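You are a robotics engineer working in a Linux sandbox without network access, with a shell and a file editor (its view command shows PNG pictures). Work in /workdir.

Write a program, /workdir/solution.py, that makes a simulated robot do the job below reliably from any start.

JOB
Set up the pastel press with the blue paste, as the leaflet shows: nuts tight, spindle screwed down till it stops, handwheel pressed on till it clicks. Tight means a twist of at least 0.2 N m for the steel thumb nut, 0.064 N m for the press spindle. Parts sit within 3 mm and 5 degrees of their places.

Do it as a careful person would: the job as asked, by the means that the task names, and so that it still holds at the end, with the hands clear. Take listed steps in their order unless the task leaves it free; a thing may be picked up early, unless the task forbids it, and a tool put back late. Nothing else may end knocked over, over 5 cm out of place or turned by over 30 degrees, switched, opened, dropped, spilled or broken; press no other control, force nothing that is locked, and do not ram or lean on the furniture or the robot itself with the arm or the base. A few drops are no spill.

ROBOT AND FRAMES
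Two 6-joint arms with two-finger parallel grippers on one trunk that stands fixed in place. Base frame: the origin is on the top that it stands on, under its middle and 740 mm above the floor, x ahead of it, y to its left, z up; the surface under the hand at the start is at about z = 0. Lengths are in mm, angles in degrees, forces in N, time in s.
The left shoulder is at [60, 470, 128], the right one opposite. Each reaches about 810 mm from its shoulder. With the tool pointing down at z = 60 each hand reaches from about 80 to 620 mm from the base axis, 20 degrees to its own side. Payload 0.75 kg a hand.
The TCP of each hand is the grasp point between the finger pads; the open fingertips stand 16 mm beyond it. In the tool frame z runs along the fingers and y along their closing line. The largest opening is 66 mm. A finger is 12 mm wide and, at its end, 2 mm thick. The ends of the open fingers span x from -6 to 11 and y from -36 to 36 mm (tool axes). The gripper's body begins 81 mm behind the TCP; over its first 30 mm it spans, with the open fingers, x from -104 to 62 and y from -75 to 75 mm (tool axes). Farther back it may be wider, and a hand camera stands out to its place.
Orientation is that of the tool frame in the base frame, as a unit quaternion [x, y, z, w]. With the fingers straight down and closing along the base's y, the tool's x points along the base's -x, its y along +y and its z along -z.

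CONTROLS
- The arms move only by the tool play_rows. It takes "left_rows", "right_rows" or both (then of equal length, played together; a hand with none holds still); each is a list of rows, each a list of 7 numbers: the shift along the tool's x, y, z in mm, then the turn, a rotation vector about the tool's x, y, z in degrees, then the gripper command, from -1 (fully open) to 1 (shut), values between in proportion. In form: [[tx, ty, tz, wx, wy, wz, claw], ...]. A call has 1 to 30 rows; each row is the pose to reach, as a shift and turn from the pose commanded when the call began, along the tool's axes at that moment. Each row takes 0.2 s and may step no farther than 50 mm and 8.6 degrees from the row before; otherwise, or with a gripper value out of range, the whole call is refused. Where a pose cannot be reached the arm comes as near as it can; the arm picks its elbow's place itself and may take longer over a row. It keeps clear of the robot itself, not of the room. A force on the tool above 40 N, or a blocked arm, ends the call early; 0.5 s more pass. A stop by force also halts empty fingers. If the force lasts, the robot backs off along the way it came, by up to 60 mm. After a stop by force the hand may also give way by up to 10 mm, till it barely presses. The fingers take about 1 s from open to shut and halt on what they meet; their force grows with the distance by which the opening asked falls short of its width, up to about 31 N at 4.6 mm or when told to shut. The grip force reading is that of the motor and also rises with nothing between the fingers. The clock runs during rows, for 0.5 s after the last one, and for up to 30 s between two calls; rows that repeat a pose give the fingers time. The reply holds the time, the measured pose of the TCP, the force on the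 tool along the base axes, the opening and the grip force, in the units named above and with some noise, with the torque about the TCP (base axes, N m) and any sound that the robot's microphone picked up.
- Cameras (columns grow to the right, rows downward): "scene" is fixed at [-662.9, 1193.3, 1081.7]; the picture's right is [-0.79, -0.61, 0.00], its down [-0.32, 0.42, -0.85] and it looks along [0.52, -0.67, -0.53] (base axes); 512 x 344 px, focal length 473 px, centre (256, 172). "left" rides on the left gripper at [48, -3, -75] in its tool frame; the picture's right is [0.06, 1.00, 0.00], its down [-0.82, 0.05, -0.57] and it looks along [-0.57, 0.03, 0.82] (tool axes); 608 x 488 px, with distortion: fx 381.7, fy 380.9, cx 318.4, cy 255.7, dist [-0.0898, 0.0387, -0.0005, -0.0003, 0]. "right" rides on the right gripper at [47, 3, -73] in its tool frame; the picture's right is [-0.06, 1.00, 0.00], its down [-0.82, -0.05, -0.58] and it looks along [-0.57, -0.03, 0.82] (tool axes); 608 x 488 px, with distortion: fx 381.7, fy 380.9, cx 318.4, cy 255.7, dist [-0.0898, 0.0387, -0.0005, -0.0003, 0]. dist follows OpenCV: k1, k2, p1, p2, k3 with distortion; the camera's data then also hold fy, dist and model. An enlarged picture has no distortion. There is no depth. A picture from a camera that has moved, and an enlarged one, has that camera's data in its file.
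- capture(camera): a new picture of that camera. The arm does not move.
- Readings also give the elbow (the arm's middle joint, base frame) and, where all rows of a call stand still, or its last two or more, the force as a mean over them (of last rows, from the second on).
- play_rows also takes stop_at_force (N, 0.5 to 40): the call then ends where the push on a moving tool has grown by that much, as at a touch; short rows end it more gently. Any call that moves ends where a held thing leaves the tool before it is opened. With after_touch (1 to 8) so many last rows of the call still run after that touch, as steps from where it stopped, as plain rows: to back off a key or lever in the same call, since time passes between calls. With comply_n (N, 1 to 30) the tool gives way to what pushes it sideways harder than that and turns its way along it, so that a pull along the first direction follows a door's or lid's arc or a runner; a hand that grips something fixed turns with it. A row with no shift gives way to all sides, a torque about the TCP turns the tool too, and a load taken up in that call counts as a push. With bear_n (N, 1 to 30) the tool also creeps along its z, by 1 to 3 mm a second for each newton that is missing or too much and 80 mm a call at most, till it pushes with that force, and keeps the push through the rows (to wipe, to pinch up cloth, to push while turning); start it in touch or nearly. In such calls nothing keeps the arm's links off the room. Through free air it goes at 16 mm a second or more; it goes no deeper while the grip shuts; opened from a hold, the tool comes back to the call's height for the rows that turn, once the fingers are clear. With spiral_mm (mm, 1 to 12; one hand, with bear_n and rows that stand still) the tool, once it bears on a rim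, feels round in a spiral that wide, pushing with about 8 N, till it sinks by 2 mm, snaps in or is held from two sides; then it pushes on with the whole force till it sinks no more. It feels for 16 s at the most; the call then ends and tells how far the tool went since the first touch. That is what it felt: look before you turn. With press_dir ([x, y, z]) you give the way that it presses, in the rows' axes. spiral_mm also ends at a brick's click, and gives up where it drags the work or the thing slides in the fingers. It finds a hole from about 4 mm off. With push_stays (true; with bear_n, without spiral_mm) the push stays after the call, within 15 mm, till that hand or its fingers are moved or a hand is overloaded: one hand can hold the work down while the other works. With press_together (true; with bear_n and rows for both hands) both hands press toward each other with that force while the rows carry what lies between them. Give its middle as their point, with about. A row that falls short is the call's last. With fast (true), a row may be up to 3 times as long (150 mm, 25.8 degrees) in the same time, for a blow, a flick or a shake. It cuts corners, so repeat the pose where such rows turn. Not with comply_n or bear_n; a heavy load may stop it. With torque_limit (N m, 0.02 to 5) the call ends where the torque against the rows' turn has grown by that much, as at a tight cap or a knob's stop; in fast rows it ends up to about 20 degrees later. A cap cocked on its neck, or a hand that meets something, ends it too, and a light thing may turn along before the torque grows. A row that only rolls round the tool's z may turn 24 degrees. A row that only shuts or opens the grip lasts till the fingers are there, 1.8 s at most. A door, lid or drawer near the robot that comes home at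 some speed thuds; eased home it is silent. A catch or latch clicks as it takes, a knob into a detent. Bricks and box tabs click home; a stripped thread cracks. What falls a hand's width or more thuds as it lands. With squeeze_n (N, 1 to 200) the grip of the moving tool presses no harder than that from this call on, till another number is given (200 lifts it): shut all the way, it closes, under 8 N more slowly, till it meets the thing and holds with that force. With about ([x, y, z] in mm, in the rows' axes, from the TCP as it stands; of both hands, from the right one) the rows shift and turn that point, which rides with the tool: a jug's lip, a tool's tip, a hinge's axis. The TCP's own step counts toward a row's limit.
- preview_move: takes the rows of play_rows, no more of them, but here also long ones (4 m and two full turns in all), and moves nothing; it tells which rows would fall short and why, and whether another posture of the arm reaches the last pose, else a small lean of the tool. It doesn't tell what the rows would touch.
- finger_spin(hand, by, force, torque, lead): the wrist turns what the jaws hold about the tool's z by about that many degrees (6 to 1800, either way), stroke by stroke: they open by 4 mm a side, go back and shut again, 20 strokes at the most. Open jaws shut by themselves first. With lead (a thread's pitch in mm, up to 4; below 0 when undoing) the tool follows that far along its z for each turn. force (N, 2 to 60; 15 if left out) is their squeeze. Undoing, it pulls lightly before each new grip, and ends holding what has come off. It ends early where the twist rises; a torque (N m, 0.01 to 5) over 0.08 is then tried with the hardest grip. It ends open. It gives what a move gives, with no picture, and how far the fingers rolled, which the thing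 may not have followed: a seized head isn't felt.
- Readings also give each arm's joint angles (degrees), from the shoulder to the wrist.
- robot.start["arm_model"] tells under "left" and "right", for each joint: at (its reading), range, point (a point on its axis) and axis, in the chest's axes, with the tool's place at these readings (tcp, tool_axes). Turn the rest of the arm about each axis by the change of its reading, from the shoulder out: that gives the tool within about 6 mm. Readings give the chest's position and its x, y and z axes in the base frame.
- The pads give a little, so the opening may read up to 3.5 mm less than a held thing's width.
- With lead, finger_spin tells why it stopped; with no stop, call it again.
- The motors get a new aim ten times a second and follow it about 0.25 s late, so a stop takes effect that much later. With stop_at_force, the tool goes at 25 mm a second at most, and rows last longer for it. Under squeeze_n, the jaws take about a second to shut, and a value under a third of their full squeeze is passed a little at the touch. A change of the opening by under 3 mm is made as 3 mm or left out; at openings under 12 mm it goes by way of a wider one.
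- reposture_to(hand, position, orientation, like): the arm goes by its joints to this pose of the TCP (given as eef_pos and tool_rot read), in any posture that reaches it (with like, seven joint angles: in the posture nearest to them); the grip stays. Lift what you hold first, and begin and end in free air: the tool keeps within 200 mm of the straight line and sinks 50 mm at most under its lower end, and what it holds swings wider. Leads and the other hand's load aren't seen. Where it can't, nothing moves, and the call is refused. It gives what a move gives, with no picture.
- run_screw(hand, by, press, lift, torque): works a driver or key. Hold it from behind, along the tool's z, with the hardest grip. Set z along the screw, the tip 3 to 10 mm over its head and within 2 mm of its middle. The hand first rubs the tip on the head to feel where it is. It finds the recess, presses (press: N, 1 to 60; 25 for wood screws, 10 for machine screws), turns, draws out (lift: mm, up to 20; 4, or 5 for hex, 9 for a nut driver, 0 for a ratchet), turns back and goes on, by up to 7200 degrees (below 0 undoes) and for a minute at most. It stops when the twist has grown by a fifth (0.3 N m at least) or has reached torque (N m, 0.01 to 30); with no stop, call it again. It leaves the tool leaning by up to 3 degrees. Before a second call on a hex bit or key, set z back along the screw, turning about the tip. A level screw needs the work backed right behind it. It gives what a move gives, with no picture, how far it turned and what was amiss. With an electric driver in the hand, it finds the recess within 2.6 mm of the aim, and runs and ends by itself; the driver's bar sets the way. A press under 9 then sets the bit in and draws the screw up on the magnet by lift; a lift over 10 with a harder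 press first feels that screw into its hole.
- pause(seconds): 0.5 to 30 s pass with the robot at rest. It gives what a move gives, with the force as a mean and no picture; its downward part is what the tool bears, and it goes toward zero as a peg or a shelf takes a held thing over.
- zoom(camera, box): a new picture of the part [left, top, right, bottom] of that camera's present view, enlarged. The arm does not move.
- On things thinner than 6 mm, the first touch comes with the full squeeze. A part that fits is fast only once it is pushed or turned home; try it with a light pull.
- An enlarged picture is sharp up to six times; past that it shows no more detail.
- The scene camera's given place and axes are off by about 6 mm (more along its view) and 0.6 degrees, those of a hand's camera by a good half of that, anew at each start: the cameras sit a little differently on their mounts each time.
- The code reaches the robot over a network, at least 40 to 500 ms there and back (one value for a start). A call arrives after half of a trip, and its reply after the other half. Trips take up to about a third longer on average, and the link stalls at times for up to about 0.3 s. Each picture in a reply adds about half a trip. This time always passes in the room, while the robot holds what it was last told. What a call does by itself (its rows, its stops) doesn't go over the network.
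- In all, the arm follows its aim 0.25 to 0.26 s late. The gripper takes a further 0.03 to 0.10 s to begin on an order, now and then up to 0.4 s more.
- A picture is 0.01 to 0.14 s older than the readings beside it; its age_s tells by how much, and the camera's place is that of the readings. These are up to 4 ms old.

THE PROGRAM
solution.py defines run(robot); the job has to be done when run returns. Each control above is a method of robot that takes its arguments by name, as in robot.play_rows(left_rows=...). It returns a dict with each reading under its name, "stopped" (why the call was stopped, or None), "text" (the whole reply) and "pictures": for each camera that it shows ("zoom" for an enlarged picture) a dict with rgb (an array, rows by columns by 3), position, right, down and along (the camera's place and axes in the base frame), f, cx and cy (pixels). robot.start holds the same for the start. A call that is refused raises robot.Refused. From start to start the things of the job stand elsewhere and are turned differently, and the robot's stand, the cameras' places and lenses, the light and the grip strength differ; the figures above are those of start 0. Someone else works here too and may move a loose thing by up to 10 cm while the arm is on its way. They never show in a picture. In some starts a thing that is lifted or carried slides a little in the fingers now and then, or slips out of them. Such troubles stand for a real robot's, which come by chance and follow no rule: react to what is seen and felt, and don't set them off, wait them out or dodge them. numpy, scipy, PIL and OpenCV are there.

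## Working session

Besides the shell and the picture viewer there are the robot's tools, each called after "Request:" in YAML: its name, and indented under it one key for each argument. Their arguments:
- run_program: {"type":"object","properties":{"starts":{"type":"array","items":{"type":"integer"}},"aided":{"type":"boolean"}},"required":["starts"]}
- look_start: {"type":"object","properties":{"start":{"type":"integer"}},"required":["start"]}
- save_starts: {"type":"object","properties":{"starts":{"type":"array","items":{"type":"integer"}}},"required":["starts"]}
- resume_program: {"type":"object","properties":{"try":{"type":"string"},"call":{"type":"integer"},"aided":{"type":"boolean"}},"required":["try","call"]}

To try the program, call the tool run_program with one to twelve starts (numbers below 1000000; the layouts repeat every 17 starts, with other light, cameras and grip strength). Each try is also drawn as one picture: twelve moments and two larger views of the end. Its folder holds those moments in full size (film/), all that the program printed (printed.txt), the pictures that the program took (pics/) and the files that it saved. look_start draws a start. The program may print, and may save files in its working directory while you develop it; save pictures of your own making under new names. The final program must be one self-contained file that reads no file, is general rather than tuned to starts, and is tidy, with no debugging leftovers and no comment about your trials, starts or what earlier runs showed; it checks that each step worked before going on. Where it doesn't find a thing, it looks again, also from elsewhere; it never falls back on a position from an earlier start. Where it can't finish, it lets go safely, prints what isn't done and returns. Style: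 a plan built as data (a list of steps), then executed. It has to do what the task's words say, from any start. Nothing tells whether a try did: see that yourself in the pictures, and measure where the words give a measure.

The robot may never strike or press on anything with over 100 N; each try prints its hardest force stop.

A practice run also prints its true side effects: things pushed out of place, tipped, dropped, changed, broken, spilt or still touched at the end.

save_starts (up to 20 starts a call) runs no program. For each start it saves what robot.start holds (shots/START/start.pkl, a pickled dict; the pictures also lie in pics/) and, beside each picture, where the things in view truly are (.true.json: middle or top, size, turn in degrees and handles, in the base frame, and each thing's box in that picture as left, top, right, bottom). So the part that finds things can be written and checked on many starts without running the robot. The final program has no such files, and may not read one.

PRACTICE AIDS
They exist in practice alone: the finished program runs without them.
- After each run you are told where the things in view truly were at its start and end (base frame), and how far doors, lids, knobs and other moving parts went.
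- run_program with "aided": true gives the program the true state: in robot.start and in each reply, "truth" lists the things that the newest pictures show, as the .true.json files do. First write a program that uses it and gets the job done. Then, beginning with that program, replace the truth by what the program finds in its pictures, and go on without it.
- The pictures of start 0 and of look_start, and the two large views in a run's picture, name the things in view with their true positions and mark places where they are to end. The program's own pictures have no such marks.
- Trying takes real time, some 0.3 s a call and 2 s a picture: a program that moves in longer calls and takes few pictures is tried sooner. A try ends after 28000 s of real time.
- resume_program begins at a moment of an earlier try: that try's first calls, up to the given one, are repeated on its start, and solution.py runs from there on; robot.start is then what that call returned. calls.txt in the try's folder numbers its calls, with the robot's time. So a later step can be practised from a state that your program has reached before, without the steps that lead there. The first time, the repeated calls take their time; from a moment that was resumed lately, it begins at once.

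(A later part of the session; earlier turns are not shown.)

```bash
cd /workdir && cat dev/devrun.py dev/hooks.py dev/rec.py dev/replay.py dev/world.py tools/build.sh tools/lg.sh tools/calls.py tools/mont.py solution.py; ls runs | tail -20; ls runs/028_start3
```

```text
import sys; sys.path[:0]=['/workdir/dev','/workdir/tools']
from prog import *
import prog, hooks, traceback, shutil
from hooks import log, checkpoint
from rec import Rec
def full(robot,upto=99,before=None):
    shutil.copy('/workdir/dev/prog.py','prog_used.txt')
    r=Rec(robot); hooks.S.update(rec=r,on=True)
    try:
        if r.start['clock']>1:
            f=hooks.restore(r)
            for a in f.arms: a.anchored=False
        else:
            f=Fitter(r); f.next=0
            f.eyes.survey(['holder']+[s.kind for s in PLAN]); checkpoint(f,'survey')
        if before: before(f)
        while f.next<min(upto,len(PLAN)):
            f.carry_out(PLAN[f.next]); f.next+=1; checkpoint(f,'done %d %s'%(f.next,PLAN[f.next-1].kind))
        f.room.park(); log('FINISHED',f.arms[0].readings['clock'])
    except Exception: log('FAILED',traceback.format_exc())
    finally: r.save()
"""development hooks: logging, overlays, checkpoints"""
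import numpy as np, cv2, pickle, os, glob, io, time
np.set_printoptions(precision=2,suppress=True,linewidth=220)
S=dict(rec=None,base=0,on=False,fitter=None)
def ncall(): return S['base']+S['rec'].n if S['rec'] else 0
KIND={'catch tray':'tray','brass die':'die','steel barrel':'barrel','blue paste slug':'slug','white piston':'piston','red yoke':'yoke','steel thumb nut':'nut','press spindle':'spindle','black handwheel':'handwheel','press leaflet':'leaflet'}
def log(*a):
    if a and a[0] is None:
        import prog
        th,press=a[1:]; T=[t for t in (S['rec'] and S['rec'].truth or []) if KIND.get(t['name'])==th.kind]
        if not T: return
        true=np.array([round((press.at[0]-10)/50)*50+10,round(press.at[1]/50)*50,0])
        h=prog.hull(th.solids); P=prog.shift(*true)@prog.inv(press.pose)@th.pose; mid=prog.apply(P,(0,0,h[:,2].max()/2))
        t=min(T,key=lambda t:np.linalg.norm(mid-t['centre']))
        a=('   TRUTH',th.kind,'true-believed',t['centre']-mid,'at',t['centre']-true,'yaw',t['yaw'],'tilt',t['tilt'],'believed tilt',prog.tilt(P))
    if S['on']:
        with open('log.txt','a') as f: print('[%d]'%ncall(),*[round(float(x),2) if isinstance(x,(float,np.floating)) else x for x in a],file=f)
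    elif os.environ.get('V'): print(*[round(float(x),2) if isinstance(x,(float,np.floating)) else x for x in a])
def show(view,solids,place,c=(0,255,0)):
    if not S['on']: return
    import prog
    os.makedirs('ov',exist_ok=True)
    if not hasattr(view,'n'): view.n=ncall()
    f='ov/%04d.png'%view.n
    im=cv2.imread(f) if os.path.exists(f) else view.rgb[:,:,::-1].copy()
    _,px,_=view.outline(solids,place,[(view.fingers,prog.inv(view.model.mount))])
    for u in px[::2]: cv2.circle(im,tuple(np.round(u*8).astype(int)),3,c,-1,cv2.LINE_AA,3)
    cv2.imwrite(f,im)
class P(pickle.Pickler):
    def persistent_id(s,o): return 'robot' if o is S['rec'] and o is not None else None
def loadck(f,robot=None):
    u=pickle.Unpickler(open(f,'rb')); u.persistent_load=lambda i:robot
    return u.load()
def checkpoint(fitter,name,pause=True):
    if not S['on']: return
    if pause: fitter.arms[0].call('pause',seconds=0.5)
    r=fitter.arms[0].readings; os.makedirs('ck',exist_ok=True)
    with open('ck/%04d_%s.pkl'%(ncall(),'_'.join('%.1f'%x for x in [r['clock'],*r['left_eef_pos'],*r['right_eef_pos']])),'wb') as f: P(f).dump(fitter)
    log('CHECKPOINT',name,r['clock'])
def restore(rec):
    r=rec.start; key=np.array([r['clock'],*r['left_eef_pos'],*r['right_eef_pos']])
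    def d(f): return np.linalg.norm((np.array(os.path.basename(f)[:-4].split('_')[1:],float)-key)*[2,1,1,1,1,1,1])
    f=min(sorted(glob.glob('/workdir/runs/*/ck/*.pkl'),reverse=True),key=d,default=None)
    if f is None or d(f)>15: return None
    S['base']=int(os.path.basename(f)[:4]); log('restored',f,d(f))
    fit=loadck(f,rec); fit.arms[0].readings.update(r)
    import prog
    for t in fit.room.things:
        if t.kind in prog.SHAPES: t.solids=prog.SHAPES[t.kind]
    return fit
import pickle
class Rec:
    """robot stand-in that logs every call"""
    def __init__(s,robot):
        s.robot=robot; s.log=[]; s.start=robot.start; s.Refused=robot.Refused; s.keep('start',{},robot.start); s.n=0; s.truth=robot.start.get('truth')
    def keep(s,name,kw,r):
        d={k:v for k,v in r.items() if k!='pictures'}
        d['pictures']={c:{a:b for a,b in p.items() if a!='rgb'} for c,p in r.get('pictures',{}).items()}
        s.log.append((name,kw,d))
    def __getattr__(s,name):
        if name.startswith('__'): raise AttributeError(name)
        def f(**kw):
            s.n+=1
            r=getattr(s.robot,name)(**kw); s.keep(name,kw,r)
            if 'truth' in r: s.truth=r['truth']
            return r
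        return f
    def save(s): pickle.dump(s.log,open('log.pkl','wb'))
import sys; sys.path[:0]=['/workdir/dev','/workdir/tools']
import numpy as np, cv2, logs, time
from prog import *
np.set_printoptions(precision=2,suppress=True,linewidth=220)
KIND={'catch tray':'tray','brass die':'die','steel barrel':'barrel','blue paste slug':'slug','white piston':'piston','red yoke':'yoke','steel thumb nut':'nut','press spindle':'spindle','black handwheel':'handwheel','press leaflet':'leaflet'}
class Fake:
    class Refused(Exception): pass
    def capture(s,camera): return s.next
def replay(d,upto=None):
    """arms, room, eyes with all views of a run loaded; truth as (kind, x, y, yaw)"""
    log=logs.load(d); f=Fake(); f.start=log[0][2]; readings=dict(f.start)
    arms=[Arm(s,f,readings) for s in ('left','right')]; room=Room(arms); eyes=Eyes(arms,room); truth={}
    for i,(n,kw,r) in enumerate(log):
        if upto and len(eyes.views)>=upto: break
        for t in r.get('truth',[]):
            if t['name'] in KIND: truth[(KIND[t['name']],*t['centre'][:2])]=t['yaw']
        if n=='capture':
            f.next=r; v=eyes.look(arms[kw['camera']=='right']); v.file=r['pictures'][kw['camera']]['file']; v.truth=r.get('truth',[]); v.call=i
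        elif n!='preview_move': readings.update(r)
    return arms,room,eyes,[(*k,v) for k,v in truth.items()]
def draw(view,items,scale=1.0,crop=None):
    im=cv2.resize(view.rgb[:,:,::-1],None,fx=scale,fy=scale,interpolation=cv2.INTER_CUBIC).copy()
    for solids,place,c in items:
        _,px,_=view.outline(solids,place,[(view.fingers,inv(view.model.mount))] if solids is not view.fingers and view.focal[0]<450 else [])
        for u in px: cv2.circle(im,tuple(np.round(((u+.5)*scale-.5)*8).astype(int)),int(4*max(1,scale/2)),c,-1,cv2.LINE_AA,3)
    if crop is not None:
        (x,y),h=crop; im=cv2.getRectSubPix(im,(int(2*h*scale),int(2*h*scale)),(float(x*scale),float(y*scale)))
    return im
def sheet(ims,cols,out='/workdir/tmp/a.png'):
    h=max(i.shape[0] for i in ims); w=max(i.shape[1] for i in ims); M=np.zeros((-(-len(ims)//cols)*h,cols*w,3),np.uint8)
    for k,i in enumerate(ims): M[k//cols*h:k//cols*h+i.shape[0],k%cols*w:k%cols*w+i.shape[1]]=i
    cv2.imwrite(out,M)
PAL={'table':(90,130,150),'green':(0,200,0),'grey':(255,255,255),'blue':(255,0,0),'red':(0,0,255),'brass':(0,220,255),'black':(160,0,160),'wood':(0,100,255)}
def classes(v):
    out=np.zeros(v.rgb.shape,np.float32)
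    for k,c in PAL.items():
        m=v.colours[k][...,None]; out=out*(1-m)+m*np.array(c)
    return out.astype(np.uint8)
import pickle,os
def calibrated(d,fresh=False):
    arms,room,eyes,truth=replay(d,30)
    f=d+'/cal.pkl'
    if os.path.exists(f) and not fresh:
        P,E,S=pickle.load(open(f,'rb')); press=Thing('press',P,'fixed'); eyes.calibration.things.append(press); room.things.append(press)
        for a,e in zip(arms,E): a.model.errors[:len(e)]=e
        eyes.calibration.sightings=[Sighting(arms[k].model,j,press if t else None,*r) for k,j,t,*r in S]; eyes.calibration.solve()
        return arms,room,eyes,truth
    for a in arms:
        V=[v for v in eyes.views if v.model is a.model]
        any(eyes.sight_fingers(v) for v in V)
        for v in V[:9]: eyes.spot_press(v)
        for v in V[9:]:
            if not eyes.sight(v,eyes.press): print('sight failed',v.file,eyes.spot_press(v))
    pickle.dump((eyes.press.pose,[a.model.errors for a in arms],[(int(s.model is arms[1].model),s.joints,s.thing is not None,s.pose,s.weight,s.slope) for s in eyes.calibration.sightings]),open(f,'wb'))
    return arms,room,eyes,truth
def true_thing(t):
    k,x,y,yaw=t
    return Thing(k,flat(x,y,yaw+(90 if k=='tray' else 0)))
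from replay import *
import json,glob
PRESS=[(260,-100),(310,-50),(360,-100),(310,-50),(310,-50),(310,0),(360,100),(260,-150),(260,50),(310,-50),(260,-100),(310,50),(360,0),(310,-50),(360,-100),(260,0),(310,-50)]
def truths(k):
    T={}
    for f in glob.glob(f'/workdir/shots/{k}/pics/*.true.json'):
        d=json.load(open(f))
        for t in (d if isinstance(d,list) else d.get('things',d)):
            if t['name'] in KIND: T[(KIND[t['name']],*t['centre'][:2])]=t['yaw']
    for f in glob.glob(f'/workdir/runs/01[45]_start{k}/log.pkl'):
        try: L=pickle.load(open(f,'rb'))
        except Exception: continue
        for n,kw,r in L:
            for t in r.get('truth',[]):
                if t['name'] in KIND and not any(o[0]==KIND[t['name']] and norm(vec(*o[1:])-t['centre'][:2])<9 for o in T): T[(KIND[t['name']],*t['centre'][:2])]=t['yaw']
    return [(*a,v) for a,v in T.items()]
def world(k):
    f=Fake(); f.start=pickle.load(open(f'/workdir/shots/{k}/start.pkl','rb')); readings=dict(f.start)
    arms=[Arm(s,f,readings) for s in ('left','right')]; room=Room(arms); P=flat(*PRESS[k],0)
    room.things+=[Thing('press',P,'fixed'),Thing('holder',P@shift(-25,-220,0)),Thing('wall',P,'fixed',[Block(425,900,-900,900,0,900)])]
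    for t in truths(k):
        if t[0]=='leaflet':
            yaw=t[3]+90; c=apply(flat(t[1],t[2],yaw),(-96+10,0,0)); room.things.append(standing('leaflet',c[0],c[1],yaw))
        else: room.things.append(true_thing(t))
    return arms,room
#!/bin/sh
cd /workdir && cat src/*.py | python3 -c "import sys; print(sys.stdin.read().rstrip())" > dev/prog.py && python3 -c "import sys; sys.path.insert(0,'/workdir/dev'); import prog"
#!/bin/sh
# lg.sh RUN from to [exclude-regex]
awk -v a=$2 -v b=$3 '{n=substr($1,2)+0; if($1 ~ /^\[/){on=(n>=a&&n<=b)}; if(on)print}' /workdir/runs/$1/log.txt | grep -Ev "${4:-route}" | sed 's/np.int32//g; s/  */ /g; s/\[ /[/g; s/ \]/]/g' | cut -c1-${W:-200}
import pickle,sys,numpy as np,glob
np.set_printoptions(precision=1,suppress=True,linewidth=200)
d=glob.glob('/workdir/runs/%s*'%sys.argv[1])[0]
L=pickle.load(open(d+'/log.pkl','rb')); n=len(open(d+'/calls.txt').read().strip().split('\n')); base=n-(len(L)-1)
a=int(sys.argv[2]) if len(sys.argv)>2 else 0; b=int(sys.argv[3]) if len(sys.argv)>3 else 99999
for i,(name,kw,r) in enumerate(L):
    k=base+i
    if not a<=k<=b: continue
    side=kw.get('hand') or kw.get('camera') or ('left' if 'left_rows' in kw else 'right')
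    extra=[l for l in r['text'].split('\n') if not l.startswith(('clock','left_','right_','chest')) and 'joints allow' not in l]
    if len(sys.argv)==2 and not (r['stopped'] or (extra and name not in('capture','start'))): continue
    if name in('capture','zoom'): print(k,name,side); continue
    rows=kw.get(side+'_rows',[])
    print(k,name,side,len(rows),np.array(rows[-1]) if rows else '',{x:y for x,y in kw.items() if 'rows' not in x and x not in('hand','position','orientation','like')},r['clock'],r[side+'_eef_pos'],'F',r[side+'_force'],'T',r[side+'_wrist_torque'],'w',r[side+'_width'],r[side+'_finger_force'],r['stopped'],extra)
import sys, cv2, numpy as np
# usage: mont.py out cols scale files...
out,cols,sc=sys.argv[1],int(sys.argv[2]),float(sys.argv[3])
ims=[]
for f in sys.argv[4:]:
    rot=f.endswith(':r')
    if rot: f=f[:-2]
    im=cv2.imread(f)
    if rot: im=im[::-1,::-1].copy()
    im=cv2.resize(im,None,fx=sc,fy=sc,interpolation=cv2.INTER_AREA if sc<1 else cv2.INTER_CUBIC)
    cv2.putText(im,'/'.join(f.split('/')[-3:]).replace('pics/',''),(3,12),0,0.4,(0,0,255),1)
    ims.append(im)
h=max(i.shape[0] for i in ims); w=max(i.shape[1] for i in ims)
rows=(len(ims)+cols-1)//cols
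M=np.zeros((rows*h,cols*w,3),np.uint8)
for k,i in enumerate(ims):
    M[k//cols*h:k//cols*h+i.shape[0],k%cols*w:k%cols*w+i.shape[1]]=i
cv2.imwrite(out,M)
import sys; sys.path.insert(0,'/workdir/dev')
from devrun import full
def run(robot): full(robot)
020_start3
021_start3
022_start3
023_start3
024_start3
025_start3
026_start3
027_start3
028_start0
028_start1
028_start10
028_start12
028_start2
028_start3
028_start4
028_start5
028_start6
028_start7
028_start8
028_start9
calls.txt
ck
film
film.png
log.pkl
log.txt
ov
pics
printed.txt
prog_used.txt
solution.py
```

```bash
cd /workdir && sh tools/lg.sh 028_start3 60 130; echo; sh tools/lg.sh 028_start0 60 125
```

```text
[60] sight press 0.93 402 [-0.2 -0.32 -0.41 0.08 -0.06 -0.13]
[62] sight press 0.93 419 [0.08 -0.04 -0.48 0.07 -0.01 -0.]
[64] sight press 0.88 415 [0.35 0.26 -0. 0.01 -0.01 -0.04]
[65] rated [('holder', 0.84, 0.62, [280.0, -270.0]), ('holder', 0.15, 0.32, [277.0, -246.0]), ('holder', 0.0, 0.31, [495.0, -680.0]), ('tray', 0.94, 0.82, [134.0, 252.0]), ('tray', 0.49, 0.45, [163.0,
[66] CHECKPOINT survey 147.3
[66] ACTION deliver tray 147.3
[66] GRIP tray left cost 6.56 lean 0.0 [134.35 252.37 0.]
[68] sight tray 1.0 158 [-1.18 -0.33 -2.36 0.03 -0.02 0.26]
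[70] sight tray 1.0 257 [-0.4 0.29 -1.47 -0. -0.01 0.09]
[70] settle [0.73 -0.23 -0.24]
[70] lower 17.76 [133.01 250.74] [0.9 -0.6 2.4]
[71] lower 11.03 [132.67 250.87] [0.5 -0.1 2.9]
[72] lower 4.03 [132.42 250.68] [0.4 -0.7 2.]
[73] lower 0.03 [132.32 250.51] [0.2 -0.5 3.2]
[74] gripped [0.25 -0.4 0.03] 50.4 32.7 [0.1 -0.4 11.2]
[77] held tray 0.92 298 [0.13 -0.44 0.16 -0.03 -0.02 0.03] slid 1.0 [-2.38 0.22 2.13 -0.05 -0.12 0.07]
[77] sight press 0.96 251 [-0.45 0.43 0.19 0.09 -0.05 0.05]
[77] hover [6.73 1.38 29.75 -0.16 -0.03 -0.39]
[77] TRUTH tray true-believed [-2.23 -0.4 3.25] at [-99. 1. 55.] yaw 90.0 tilt 0 believed tilt 0.16
[78] settle [0.77 0.04 0.74]
[79] settle [-0.58 -0.02 -0.52]
[80] settle [0.53 -0.39 0.25]
[81] settle [-0.62 0.76 -2.59]
[82] settle [0.11 -0.02 0.6]
[83] held tray 0.98 294 [0.23 0.03 -0.11 0.01 -0.06 -0.] slid 0.98 [0.27 0.03 -0.12 0.02 -0.08 -0.]
[83] sight press 1.0 67 [0.02 -0.09 -0.05 -0.09 -0. 0.04]
[83] hover [-0.1 0.03 0.71 -0.01 -0.03 -0.15]
[83] TRUTH tray true-believed [-1.39 -0.03 3.29] at [-105. 0. 26.] yaw 90.0 tilt 0 believed tilt 0.03
[84] lower 5.87 [233.61 -49.31] [-2.9 7. -1.5]
[85] lower 2.7 [234.33 -50.05] [-1.3 3.6 -0.2]
[86] lower 0.03 [234.43 -50.67] [-0.6 2.3 0.5]
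[86] lowered 0.03 [1.25 -0.65 0.03 0.36 0.13 0.02]
[89] check tray 0.8 137 [-0.32 -1.91 -0.73 0.18 2.12 -0.08]
[89] TRUTH tray true-believed [-0.5 -2. 0.] at [-72. -2. 16.] yaw 91.0 tilt 0 believed tilt 0.0
[89] ACTION slide_home tray 192.1
[89] GRIP tray left cost 40.06 lean 0.0 [190.99 -51.33 8.]
[91] sight tray 0.73 150 [25.61 -0.19 2.45 -0.01 0.02 0.61]
[93] sight tray 0.69 227 [0.23 -0.24 1.19 -0. -0.08 0.41]
[93] settle [-0.76 -1.06 0.5]
[94] settle [1.86 0.71 -1.37]
[95] settle [-1.07 0.05 -1.64]
[95] lower 16.36 [172.44 -51.72] [0.2 -1.7 0.4]
[96] lower 12.46 [172.15 -52.27] [0.5 -0.7 1.8]
[97] lower 6.43 [172.1 -52.61] [0.6 -2.1 1.5]
[98] lower -0.78 [171.71 -52.19] [0. 0.9 1.6]
[99] gripped [-1.77 0.48 -0.79] 0.0 24.1 [-4.4 15.9 14.4]
[99] TROUBLE the tray was not gripped
[101] ACTION slide_home tray 212.6
[101] GRIP tray left cost 40.0 lean 0.0 [216.49 -51.6 8.]
[103] sight tray 0.24 157 [0.27 -2.35 -0.12 0.01 0. -0.02]
[103] TROUBLE the tray is not where it was
[104] ACTION deliver tray 217.4
[109] rated [('tray', 0.32, 0.31, [205.0, -36.0])]
[111] rated [('tray', 0.13, 0.29, [207.0, -71.0])]
[114] rated [('tray', 0.24, 0.45, [418.0, 170.0]), ('tray', 0.22, 0.27, [204.0, -38.0]), ('tray', 0.12, 0.25, [382.0, 175.0])]
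[117] rated [('tray', 0.22, 0.31, [207.0, -65.0]), ('tray', 0.24, 0.26, [203.0, -24.0])]
[120] rated [('tray', 0.25, 0.36, [423.0, 170.0]), ('tray', 0.09, 0.33, [388.0, 170.0]), ('tray', 0.0, 0.32, [332.0, 278.0]), ('tray', 0.08, 0.27, [416.0, 206.0])]
[123] rated [('tray', 0.28, 0.44, [-161.0, 41.0]), ('tray', 0.21, 0.36, [-159.0, 4.0]), ('tray', 0.22, 0.35, [-174.0, 74.0]), ('tray', 0.12, 0.3, [210.0, -73.0])]
[126] rated [('tray', 0.23, 0.39, [-169.0, 57.0]), ('tray', 0.17, 0.31, [213.0, -75.0]), ('tray', 0.11, 0.3, [-193.0, 82.0]), ('tray', 0.12, 0.29, [-154.0, 91.0])]
[129] rated []

[60] sight press 0.85 424 [-0.08 -0.63 -0.78 -0.05 -0.01 -0.04]
[62] sight press 0.91 395 [0.11 0.01 -0.21 0.14 0.04 0.01]
[64] sight press 0.89 380 [-0.2 0.47 -0.2 -0.02 -0.08 -0.03]
[65] rated [('holder', 0.88, 0.59, [237.0, -319.0]), ('holder', 0.17, 0.33, [571.0, 619.0]), ('holder', 0.2, 0.3, [238.0, -288.0]), ('tray', 0.81, 0.83, [189.0, 313.0]), ('tray', 0.43, 0.47, [222.0, 3
[66] CHECKPOINT survey 156.6
[66] ACTION deliver tray 156.6
[66] GRIP tray left cost 18.79 lean 20.0 [188.66 313.17 0.]
[68] sight tray 1.0 169 [2.13 2.14 -1.52 -0. -0. 0.02]
[70] sight tray 0.96 302 [-0.44 -0.59 -0.37 -0.28 -0.46 0.14]
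[70] settle [-2.17 2.1 -0.2]
[71] settle [0.34 -0.17 -0.7]
[71] lower 17.27 [195.34 313.88] [1. -0.4 1.4]
[72] lower 9.92 [195.3 313.47] [1.2 -0.1 1.9]
[73] lower 2.89 [195.97 313.37] [-0.3 0.1 2.2]
[74] lower -0.15 [196.37 313.19] [0.3 -0.1 2.9]
[75] gripped [1.47 0.56 0.41] 50.2 30.6 [0.2 0.1 6.4]
[79] held tray 0.91 277 [-0.54 0.55 0.14 0.11 -0.08 -0.14] slid 0.92 [-2.48 0.06 1.48 0.21 -0.44 -0.19]
[79] sight press 0.84 117 [0.37 -0.1 0.4 -0.01 0.01 -0.04]
[79] hover [-3.04 0.58 28.04 -0.15 0.01 0.22]
[79] TRUTH tray true-believed [0.46 0.6 0.96] at [-100. 0. 51.] yaw -90.0 tilt 1 believed tilt 0.15
[80] settle [-0.03 0.53 -2.48]
[81] settle [1.08 -0.28 1.3]
[82] settle [-0.54 -0.02 -0.23]
[83] held tray 0.36 268 [0.04 0.46 0.44 0.05 0.08 -0.13] slid 0.96 [-0.19 -0.64 5.13 0.15 0.31 -0.07]
[83] sight press 0.91 127 [0.08 -0.04 -0.05 0. -0. 0.02]
[83] hover [-1.09 -0.67 -5.08 -0.25 0.49 0.53]
[83] TRUTH tray true-believed [-1.52 -0.64 -0.92] at [-104. 0. 16.] yaw -90.0 tilt 0 believed tilt 0.55
[84] settle [0.88 -0.5 0.9]
[85] settle [0.6 1.62 -5.55]
[86] settle [-1.07 0.33 1.36]
[87] settle [0.59 -1.49 2.95]
[88] settle [-0.81 -0.36 -1.37]
[89] settle [0.54 2.48 -5.27]
[90] settle [0.33 -3.02 6.45]
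[91] settle [-0.39 1.32 -5.54]
[92] TROUBLE the left arm does not come to rest where it should
[93] ACTION deliver tray 221.2
[95] held tray 0.94 254 [0.15 0.03 -0.07 0.01 0.45 0.03] slid 0.99 [-4.08 0.15 2.76 0.03 0.36 0.01]
[95] sight press 0.85 113 [0.13 -0.02 0.08 -0.01 0.01 -0.03]
[95] hover [-5.46 1.64 32.57 0.46 0.53 -0.22]
[95] TRUTH tray true-believed [-0.89 -0.43 -0.57] at [-99. -2. 54.] yaw -90.0 tilt 1 believed tilt 0.71
[96] settle [0.73 0.37 -0.92]
[97] settle [0.23 1.23 -2.11]
[98] settle [0.83 -1.71 2.17]
[99] settle [-0.51 1.87 -5.26]
[100] settle [-0.02 -2.24 6.03]
[101] settle [-0.53 1.89 -4.69]
[102] settle [0.2 -0.58 1.91]
[103] held tray 0.29 259 [-0.08 0.67 0.8 0.03 0.08 -0.1] slid 0.99 [-1.11 0.01 2.54 -0.13 6.56 0.08]
[103] sight press 0.88 137 [0.39 -0.17 0.15 -0. 0.01 -0.02]
[103] hover [-1.61 0.61 -0.48 -0.02 6.63 -0.23]
[103] TRUTH tray true-believed [-1.19 -0.39 -1.47] at [-104. -1. 20.] yaw -90.0 tilt 6 believed tilt 6.63
[104] settle [0.41 0.5 0.5]
[105] settle [-0.28 0.38 -1.98]
[106] held tray 0.97 240 [-0.12 0.01 -0.19 -0.02 0.24 -0.01] slid 0.97 [-0.22 0.01 -0.2 -0.07 0.38 -0.01]
[106] sight press 0.9 135 [0.22 0.04 0.26 0.01 0.01 -0.02]
[106] hover [0.35 -0.35 -1.84 -0.23 0.38 0.15]
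[106] TRUTH tray true-believed [-1.1 -0.32 -1.16] at [-105. 0. 19.] yaw -90.0 tilt 0 believed tilt 0.45
[107] lower 9.07 [185.48 -100.31] [-1.2 9.4 -2.3]
[108] lower 5.71 [186.36 -100.46] [-0.2 -1. 1.5]
[109] lower 0.89 [186.44 -100.55] [-0.9 -1.4 7.4]
[109] lowered 0.89 [1.67 -1.34 0.94 -0.23 -0.47 0.18]
[112] check tray 1.0 176 [-0.82 1.34 1.11 0. 0.36 0.24]
[112] TRUTH tray true-believed [0.5 -2. 0.] at [-71. -2. 16.] yaw -90.0 tilt 0 believed tilt 0.0
[112] ACTION slide_home tray 258.4
[112] GRIP tray right cost 41.71 lean 0.0 [191.1 -100.64 8.]
[116] sight tray 0.99 125 [0.68 -1.22 -1.68 -0.01 0. -0.]
[118] sight tray 0.94 180 [-0.6 0.06 -0.76 -0.02 -0.05 0.01]
[118] settle [0.36 0.11 -1.91]
[118] lower 16.09 [148.6 -101.11] [-0.3 2. 1.8]
[119] lower 9.28 [148.79 -101.5] [-0.1 0.5 2.]
[120] lower 2.43 [149.34 -101.47] [-0.6 2. 1.8]
[121] lower 0.4 [149.35 -101.6] [0. 0.5 1.3]
[122] gripped [1.12 0.4 0.4] 50.5 31.0 [-1.3 -1.8 5.6]
[123] slide [-2.76 -0.01 -0.68] [-1.8 -5.5 -0.1]
[124] slide [-0.08 0.17 -0.63] [-1.3 -5.6 -0.7]
[125] slide [1. 0.16 -0.44] [-2.8 -4.5 -0.6]
```

View /workdir/runs/028_start0/film.png

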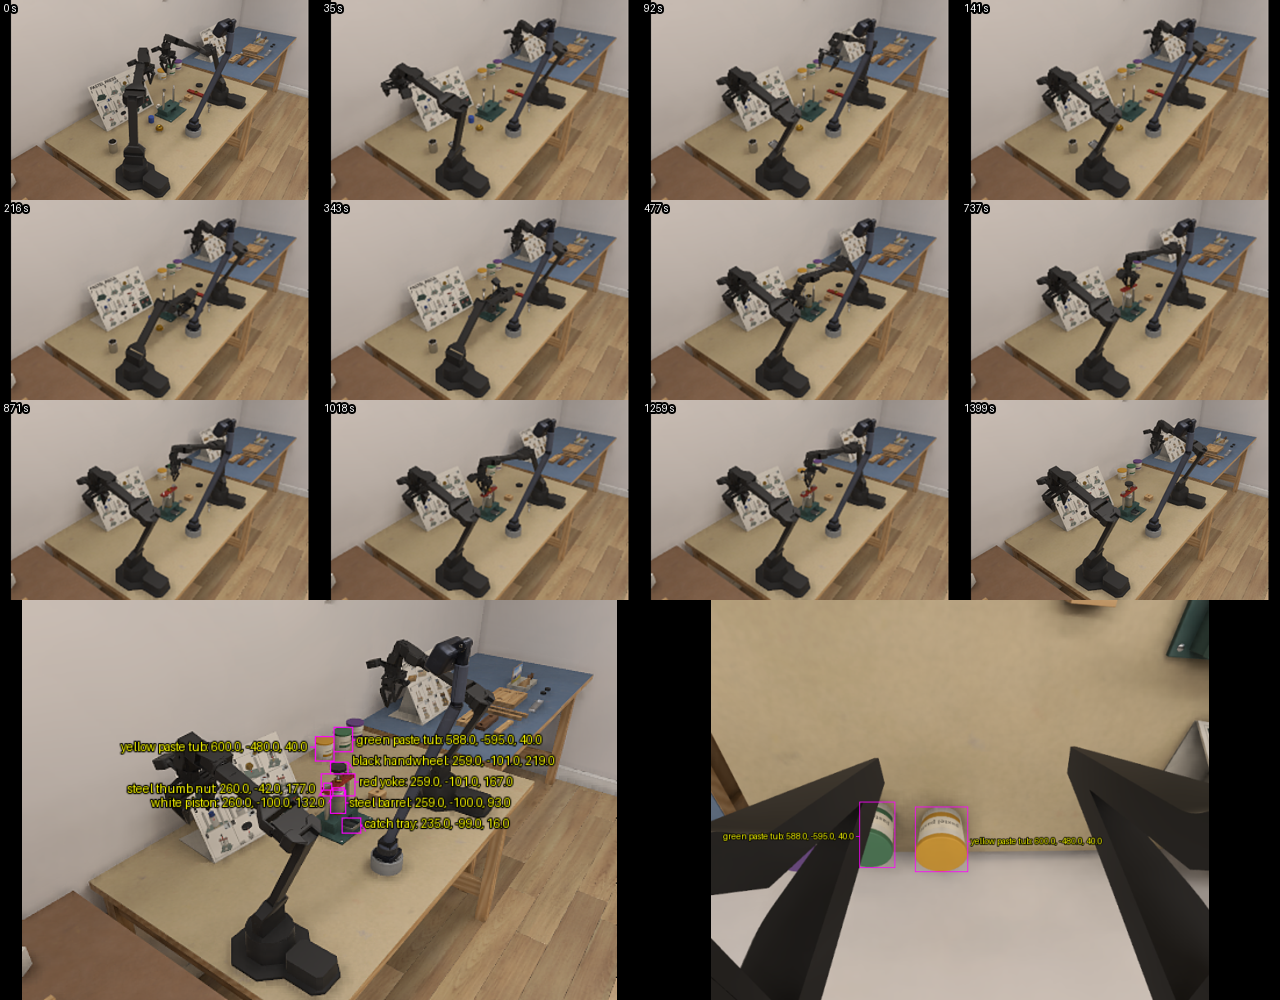

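```bash
cd /workdir && for k in 0 1 2 6 7 9 10 12; do echo "== $k"; grep -n -E "TROUBLE|ACTION|FINISHED|FAILED" runs/028_start$k/log.txt | cut -d: -f2- | tr '\n' ';' | sed 's/ACTION //g; s/TROUBLE/!!/g' | cut -c1-1900; echo; done
```

```text
== 0
[66] deliver tray 156.6;[92] !! the left arm does not come to rest where it should;[93] deliver tray 221.2;[112] slide_home tray 258.4;[131] deliver die 298.3;[157] deliver barrel 366.4;[186] deliver slug 433.9;[191] !! the slug is not where it was;[192] deliver slug 453.2;[232] deliver piston 543.1;[254] deliver yoke 589.9;[332] deliver nut 759.0;[350] screw_down nut 794.2;[368] !! the fingers came off the nut;[370] screw_down nut 859.3;[392] !! the nut is not tight yet;[393] screw_down nut 926.2;[414] deliver nut 967.1;[437] screw_down nut 1020.8;[477] deliver spindle 1149.6;[498] screw_down spindle 1190.0;[541] deliver handwheel 1317.8;[565] press_home handwheel 1370.0;[580] FINISHED 1398.9;

== 1
[66] deliver tray 177.2;[89] slide_home tray 232.1;[108] deliver die 271.4;[130] deliver barrel 335.8;[162] deliver slug 415.6;[187] deliver piston 475.6;[212] deliver yoke 535.1;[230] !! the yoke does not go in;[231] deliver yoke 583.6;[245] deliver nut 609.3;[267] screw_down nut 656.0;[304] deliver nut 789.2;[326] screw_down nut 845.4;[364] !! the nut does not sit as it should;[365] screw_down nut 936.8;[367] !! the nut is not where it was;[368] deliver nut 943.3;[431] !! no nut is to be seen;[432] deliver nut 1105.5;[496] !! no nut is to be seen;[497] deliver nut 1272.9;[561] !! no nut is to be seen;[562] deliver nut 1435.1;[626] !! no nut is to be seen;[627] deliver nut 1598.7;[670] !! the right arm was stopped on its way;[672] deliver nut 1713.2;[736] !! no nut is to be seen;[737] FAILED Traceback (most recent call last):;

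== 2
[66] deliver tray 138.9;[88] slide_home tray 183.8;[105] deliver die 216.0;[134] deliver barrel 284.3;[162] deliver slug 336.1;[190] deliver piston 379.4;[213] deliver yoke 421.4;[238] deliver nut 465.8;[257] screw_down nut 498.8;[284] !! the nut is not tight yet;[285] screw_down nut 582.6;[306] deliver nut 623.6;[326] !! the right arm does not come to rest where it should;[327] deliver nut 668.7;[341] !! the nut does not sit as it should;[342] deliver nut 694.0;[405] !! no nut is to be seen;[406] deliver nut 820.4;[470] !! no nut is to be seen;[471] deliver nut 951.4;[535] !! no nut is to be seen;[536] deliver nut 1083.6;[600] !! no nut is to be seen;[601] deliver nut 1216.5;[665] !! no nut is to be seen;[666] deliver nut 1352.3;[730] !! no nut is to be seen;[731] FAILED Traceback (most recent call last):;

== 6
[66] deliver tray 164.8;[91] slide_home tray 215.2;[109] deliver die 247.5;[135] deliver barrel 305.9;[161] deliver slug 366.4;[188] deliver piston 422.8;[209] deliver yoke 463.1;[232] !! the right arm does not come to rest where it should;[233] deliver yoke 525.8;[245] !! the yoke does not go in;[246] deliver yoke 552.7;[258] !! the yoke does not go in;[259] deliver yoke 579.1;[270] !! the yoke does not go in;[271] deliver yoke 602.3;[279] !! the yoke does not go in;[280] deliver yoke 619.2;[289] !! the yoke does not go in;[290] deliver yoke 637.9;[306] !! the yoke does not go in;[307] deliver yoke 673.9;[317] !! the yoke does not go in;[318] FAILED Traceback (most recent call last):;

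== 7
[66] deliver tray 135.0;[95] slide_home tray 188.3;[116] deliver die 218.8;[146] deliver barrel 279.1;[168] deliver slug 324.2;[198] deliver piston 382.0;[221] deliver yoke 430.3;[248] deliver nut 480.5;[267] screw_down nut 511.5;[296] !! the nut is not tight yet;[297] screw_down nut 610.0;[318] deliver nut 648.6;[341] !! the nut does not sit as it should;[342] deliver nut 689.7;[405] !! no nut is to be seen;[406] deliver nut 822.0;[433] !! the nut is not where it was;[434] deliver nut 880.5;[498] !! no nut is to be seen;[499] deliver nut 1013.1;[563] !! no nut is to be seen;[564] deliver nut 1147.5;[629] !! no nut is to be seen;[630] deliver nut 1285.8;[665] !! the right arm was stopped on its way;[667] deliver nut 1365.6;[730] !! no nut is to be seen;[731] FAILED Traceback (most recent call last):;

== 9
[66] deliver tray 143.7;[89] slide_home tray 184.7;[109] deliver die 214.0;[122] !! the die has left the fingers;[125] deliver die 251.3;[143] !! the right arm does not come to rest where it should;[144] deliver die 297.4;[165] deliver barrel 333.7;[195] deliver slug 408.7;[216] !! the slug does not go in;[217] deliver slug 455.4;[228] !! the right arm does not come to rest where it should;[229] deliver slug 481.3;[243] !! the slug does not go in;[244] deliver slug 508.6;[257] !! the slug does not go in;[258] deliver slug 533.0;[272] deliver piston 552.2;[295] deliver yoke 601.9;[317] !! the yoke does not go in;[318] deliver yoke 651.8;[333] deliver nut 672.6;[358] screw_down nut 713.6;[389] !! the nut is not tight yet;[390] screw_down nut 811.5;[413] deliver nut 861.1;[437] screw_down nut 904.8;[481] !! the nut is not tight yet;[482] screw_down nut 993.6;[523] !! the nut is not tight yet;[524] screw_down nut 1110.2;[553] !! the nut is not tight yet;[554] screw_down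 nut 1174.7;[590] !! the nut is not tight yet;[591] screw_down nut 1267.0;[622] deliver spindle 1343.6;[649] screw_down spindle 1394.2;[681] !! the spindle is not tight yet;[682] screw_down spindle 1489.1;[712] deliver handwheel 1559.1;[716] !! the handwheel is not where it was;[717] deliver handwheel 1572.0;[749] press_home handwheel 1633.0;[767] FINISHED 1663.9;

== 10
[66] deliver tray 146.8;[86] slide_home tray 182.3;[106] deliver die 218.8;[129] deliver barrel 266.7;[155] deliver slug 325.6;[187] deliver piston 382.7;[211] deliver yoke 429.1;[236] deliver nut 473.0;[254] screw_down nut 501.9;[289] deliver nut 612.5;[314] screw_down nut 656.9;[356] deliver spindle 777.8;[379] screw_down spindle 821.5;[417] deliver handwheel 931.4;[438] !! the handwheel does not go in;[439] deliver handwheel 976.5;[450] press_home handwheel 992.5;[465] FINISHED 1018.3;

== 12
[66] deliver tray 150.7;[87] slide_home tray 188.0;[105] deliver die 225.4;[126] deliver barrel 270.7;[151] deliver slug 320.9;[173] !! the left arm does not come to rest where it should;[174] deliver slug 370.6;[187] deliver piston 389.1;[216] deliver yoke 442.9;[236] !! the yoke does not go in;[237] deliver yoke 485.9;[249] !! the yoke does not go in;[250] deliver yoke 509.4;[268] deliver nut 536.1;[292] screw_down nut 579.9;[319] !! the fingers came off the nut;[320] screw_down nut 675.1;[341] deliver nut 717.7;[365] screw_down nut 763.8;[405] deliver spindle 874.7;[430] screw_down spindle 922.6;[529] deliver handwheel 1199.6;[551] press_home handwheel 1242.2;[571] FINISHED 1282.2;
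```

```bash
cd /workdir && sh tools/lg.sh 028_start6 209 260; echo; sh tools/lg.sh 028_start12 216 268
```

```text
[209] CHECKPOINT done 5 piston 463.1
[209] ACTION deliver yoke 463.1
[209] GRIP yoke right cost 28.79 lean 45.0 [408.51 -266.8 0.]
[212] sight yoke 0.88 361 [0.3 -2.2 -0.6 -0.09 -0.02 -0.17]
[214] sight yoke 0.94 554 [1.2 -0.21 -0.68 -0.09 -0.08 -0.01]
[214] settle [-2.74 0.88 -1.12]
[215] settle [0.37 0.24 0.99]
[215] lower 16.98 [405.38 -264.43] [-0.1 1.1 1.3]
[216] lower 9.62 [405.59 -265.25] [-0.6 1.5 1.7]
[217] lower 3.05 [405.62 -265.8] [0.3 1.1 1.6]
[218] lower -0.03 [405.5 -265.68] [-0.4 0.3 2.4]
[219] gripped [0.77 0.33 -0.78] 33.4 31.2 [-0.7 -0.1 4.8]
[223] held yoke 0.8 598 [-0.16 -0.07 0.24 -0.12 0.14 -0.15] slid 0.8 [-0.14 -0.04 0.26 -0.11 0.14 -0.16]
[223] sight press 0.0 0 [0. 0. -0. 0. 0. -0.]
[223] hover [1.76 4.49 26.93 0.05 0.61 0.38]
[223] TRUTH yoke true-believed [0.48 -2.88 0.07] at [-4. -1. 225.] yaw -90.0 tilt 1 believed tilt 0.61
[224] settle [1.29 -0.14 -1.17]
[225] settle [0.42 0.9 1.87]
[226] settle [-1.06 -0.79 -1.65]
[227] settle [0.56 -0.77 5.31]
[228] settle [-0.18 1.03 2.62]
[229] settle [-1.08 0.29 -3.15]
[230] settle [0.44 -0.98 -0.08]
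[231] settle [0.33 0.58 5.13]
[232] TROUBLE the right arm does not come to rest where it should
[233] ACTION deliver yoke 525.8
[235] held yoke 0.79 598 [0.03 -0. 0.04 0. -0.02 -0.] slid 0.79 [0.02 -0. 0.04 0. -0.02 -0.01]
[235] sight press 0.0 0 [0. -0. -0. -0. 0. 0.]
[235] hover [3.26 2.95 25.87 0.06 0.22 -0.46]
[235] TRUTH yoke true-believed [-0.06 -2.3 0.13] at [-3. 1. 224.] yaw -90.0 tilt 0 believed tilt 0.23
[236] settle [0.49 -0.65 -2.09]
[237] settle [-0.07 -0.59 1.53]
[238] settle [-0.94 0.68 3.32]
[239] settle [0.91 -0.28 1.14]
[240] settle [-0.12 -0.14 -1.38]
[241] held yoke 0.79 598 [-0.07 0. 0.13 -0. 0.02 0.] slid 0.8 [-0.07 0. 0.14 -0.01 0.02 0.01]
[241] sight press 0.0 0 [-0. -0. -0. 0. 0. -0.]
[241] hover [-0.01 0.12 -1.42 -0.36 0.09 -0.]
[241] TRUTH yoke true-believed [0.19 -3.01 0.42] at [0. -3. 197.] yaw -90.0 tilt 0 believed tilt 0.37
[241] lower 29.58 [360.95 97.76] [4.2 7.3 -0.2]
[242] lower 28.24 [361.27 97.92] [5.9 7.1 3.8]
[243] lower 27.77 [361.29 97.79] [5.6 7.3 4.7]
[244] lower 27.76 [361.22 97.66] [4. 7.6 6.2]
[244] lowered 27.76 [0.52 0.56 27.95 1.75 -1.27 -0.31]
[245] TROUBLE the yoke does not go in
[246] ACTION deliver yoke 552.7
[248] held yoke 0.42 592 [0.65 -0.08 -1.67 0.05 0.35 0.04] slid 0.8 [-0.22 -0.01 0.2 -0.04 1.61 0.08]
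[248] sight press 0.0 0 [0. -0. -0. -0. -0. 0.]
[248] hover [3.72 4.25 30.62 -0.02 1.4 0.02]
[248] TRUTH yoke true-believed [0.25 -2.99 -0.62] at [-4. 1. 228.] yaw -90.0 tilt 2 believed tilt 1.4
[249] settle [-1.53 0.11 0.07]
[250] settle [-0.44 -0.6 1.91]
[251] settle [0.82 0.03 9.11]
[252] settle [0.07 -0.37 -2.3]
[253] settle [-0.51 -0.45 -0.78]
[254] held yoke 0.76 567 [0.01 -0. 0.03 -0.03 0.01 0.01] slid 0.77 [0.01 0. 0.02 -0.05 0.01 0.02]
[254] sight press 0.0 0 [-0. -0. -0. 0. 0. -0.]
[254] hover [-0.44 0.52 -0.8 -0.35 -0.53 0.14]
[254] TRUTH yoke true-believed [0.59 -2.46 -0.2] at [0. -3. 197.] yaw -90.0 tilt 1 believed tilt 0.63
[254] lower 30.14 [360.56 96.58] [4.7 7. -0.8]
[255] lower 27.66 [361.44 96.78] [4.3 6.5 3.]
[256] lower 27.58 [361.47 96.88] [5.3 7.5 5.9]
[257] lower 27.58 [361.27 96.75] [5.5 6.4 8.3]
[257] lowered 27.58 [0.57 0.47 27.88 2.57 -1.23 -0.26]
[258] TROUBLE the yoke does not go in
[259] ACTION deliver yoke 579.1

[216] CHECKPOINT done 5 piston 442.9
[216] ACTION deliver yoke 442.9
[216] GRIP yoke right cost 21.75 lean 32.0 [503.25 -51.71 0.]
[219] sight yoke 0.92 322 [-0.21 0.94 0.61 -0.05 0.02 -0.06]
[221] sight yoke 0.95 530 [-0.45 0.52 0.07 0.02 0.02 0.04]
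[221] settle [1.4 -1.04 -1.6]
[222] settle [-0.5 0.29 -1.82]
[222] lower 14.19 [503.67 -54.45] [2.4 1.2 0.9]
[223] lower 9.06 [503.95 -54.73] [1.1 0.7 1.9]
[224] lower 1.89 [504.38 -54.54] [2.4 0.8 1.7]
[225] lower 0.25 [504.48 -54.66] [1.2 0.8 0.9]
[226] gripped [0.13 0.37 0.22] 33.5 28.5 [-4.9 -2.3 1.2]
[229] held yoke 0.89 590 [-1.78 0.02 -0.87 0.01 0.18 -0.] slid 0.88 [-1.78 0.01 -0.81 0.07 0.24 -0.]
[229] sight press 0.0 0 [0. -0. 0. -0. 0. 0.]
[229] hover [2.95 2.51 29.57 0.32 0.09 -0.2]
[229] TRUTH yoke true-believed [0.45 -1.97 0.43] at [-2. 1. 228.] yaw 90.0 tilt 0 believed tilt 0.34
[230] settle [-0.41 -0.3 -2.26]
[231] settle [0.18 -0.09 1.75]
[232] held yoke 0.88 589 [-0.05 -0.02 0.08 0.04 0.06 0.03] slid 0.88 [-0.05 -0.03 0.1 0.07 0.07 0.01]
[232] sight press 0.0 0 [-0. 0. 0. -0. 0. -0.]
[232] hover [-0.02 -0.21 1.7 -0.37 0.25 0.29]
[232] TRUTH yoke true-believed [-0.14 -2.02 0.3] at [0. -2. 200.] yaw 90.0 tilt 0 believed tilt 0.45
[232] lower 32.72 [363.82 -1.12] [5.5 4.7 -0.6]
[233] lower 27.27 [363.22 -2.08] [4.5 5.8 0.5]
[234] lower 27.21 [363.14 -2.09] [5.4 5.9 4.2]
[235] lower 27.22 [363.04 -2.13] [4.4 2.8 7.]
[235] lowered 27.22 [-0.19 -0.52 27.35 1.19 -1.38 0.06]
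[236] TROUBLE the yoke does not go in
[237] ACTION deliver yoke 485.9
[239] held yoke 0.88 595 [-0.29 0.03 -0.03 -0.05 1.18 -0.07] slid 0.88 [-0.15 0.01 0.06 -0.03 1.32 -0.02]
[239] sight press 0.0 0 [0. 0. 0. -0. 0. 0.]
[239] hover [4.4 4.81 29.99 0. 1.23 0.17]
[239] TRUTH yoke true-believed [-0.19 -1.63 0.01] at [-5. 3. 228.] yaw 90.0 tilt 1 believed tilt 1.23
[240] settle [-1.11 0.27 0.1]
[241] settle [-1.2 -0.03 2.08]
[242] settle [0.84 -0.1 3.82]
[243] settle [-0.52 0.06 -2.6]
[244] settle [0.29 0.6 3.99]
[245] held yoke 0.89 595 [-0.06 -0.03 0.12 0.03 0.12 0.04] slid 0.9 [-0.05 -0.03 0.14 0.06 0.15 0.02]
[245] sight press 0.0 0 [0. 0. 0. -0. 0. 0.]
[245] hover [0.67 -0.33 3.92 -0.57 -0.33 0.35]
[245] TRUTH yoke true-believed [-0.23 -1.61 0.08] at [0. -1. 202.] yaw 90.0 tilt 1 believed tilt 0.66
[245] lower 34.88 [363.88 -0.98] [2.8 3.7 -1.2]
[246] lower 27.9 [364.06 -1.96] [4.1 4. 0.8]
[247] lower 27.31 [363.92 -1.89] [3.6 3. 6.]
[248] lower 27.23 [363.81 -1.96] [1.8 2.6 9.2]
[248] lowered 27.23 [0.58 0.24 27.44 1.91 -1.49 0.23]
[249] TROUBLE the yoke does not go in
[250] ACTION deliver yoke 509.4
[252] held yoke 0.63 606 [-0.2 0.12 -0.41 -0.11 1.39 -0.17] slid 0.91 [-0.29 -0.01 0.13 0. 2.03 0.05]
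[252] sight press 0.0 0 [0. 0. 0. 0. 0. 0.]
[252] hover [2.78 3.38 28.71 -0.01 2.17 -0.07]
[252] TRUTH yoke true-believed [0.38 -2.2 0.3] at [-3. 1. 227.] yaw 90.0 tilt 2 believed tilt 2.17
[253] settle [0.35 -0.39 0.44]
[254] settle [-1.1 0.45 0.42]
[255] settle [-0.84 0.69 3.05]
[256] settle [0.57 0.14 1.54]
[257] held yoke 0.89 609 [0.04 -0. -0.02 -0.02 -0. 0.] slid 0.89 [0.04 0. -0.02 -0.03 -0. 0.01]
[257] sight press 0.0 0 [-0. -0. 0. -0. 0. 0.]
[257] hover [0.1 -0.57 1.53 -0.41 -0.31 0.14]
[257] TRUTH yoke true-believed [-0.49 -2.04 0.47] at [0. -2. 200.] yaw 90.0 tilt 0 believed tilt 0.51
[257] lower 32.5 [364.15 -2.13] [2.2 2.6 0.2]
[258] lower 27.43 [364.55 -1.79] [2.4 3.4 1.7]
[259] lower 21.47 [363.77 -1.5] [1.4 4.6 -0.7]
[260] lower 16.27 [363.22 -1.25] [2.4 5.8 0.7]
[261] lower 12.3 [363.53 -1.3] [0.7 3.2 0.4]
[262] lower 6.36 [363.33 -1.37] [2.3 4.5 0.3]
[263] lower 0.96 [362.78 -1.24] [2.2 5.4 1.4]
[264] lower 0.43 [362.75 -1.26] [0.5 3.6 4.1]
[264] lowered 0.43 [-0.6 1.4 0.61 1.55 -1.01 -0.1]
[267] check yoke 0.93 399 [0.73 0.71 -0.79 -0.09 0.15 -0.14]
[267] TRUTH yoke true-believed [-1. -1. 0.] at [-1. -1. 167.] yaw 90.0 tilt 0 believed tilt 0.0
[268] CHECKPOINT done 6 yoke 536.1
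[268] ACTION deliver nut 536.1
[268] GRIP nut right cost 6.59 lean 10.0 [412.92 -141.56 0.]
```

```bash
cd /workdir && rm -f tmp/a.png; python3 tools/mont.py tmp/a.png 3 0.85 runs/028_start6/ov/0223.png runs/028_start6/ov/0241.png runs/028_start12/ov/0229.png runs/028_start12/ov/0232.png runs/028_start10/ov/022[0-9].png; grep -h "TRUTH" runs/028_start*/log.txt | awk '{print $3}' | sort | uniq -c
```

```text
     25 barrel
     24 die
     18 handwheel
     55 nut
     24 piston
     34 slug
     16 spindle
     50 tray
     45 yoke
```

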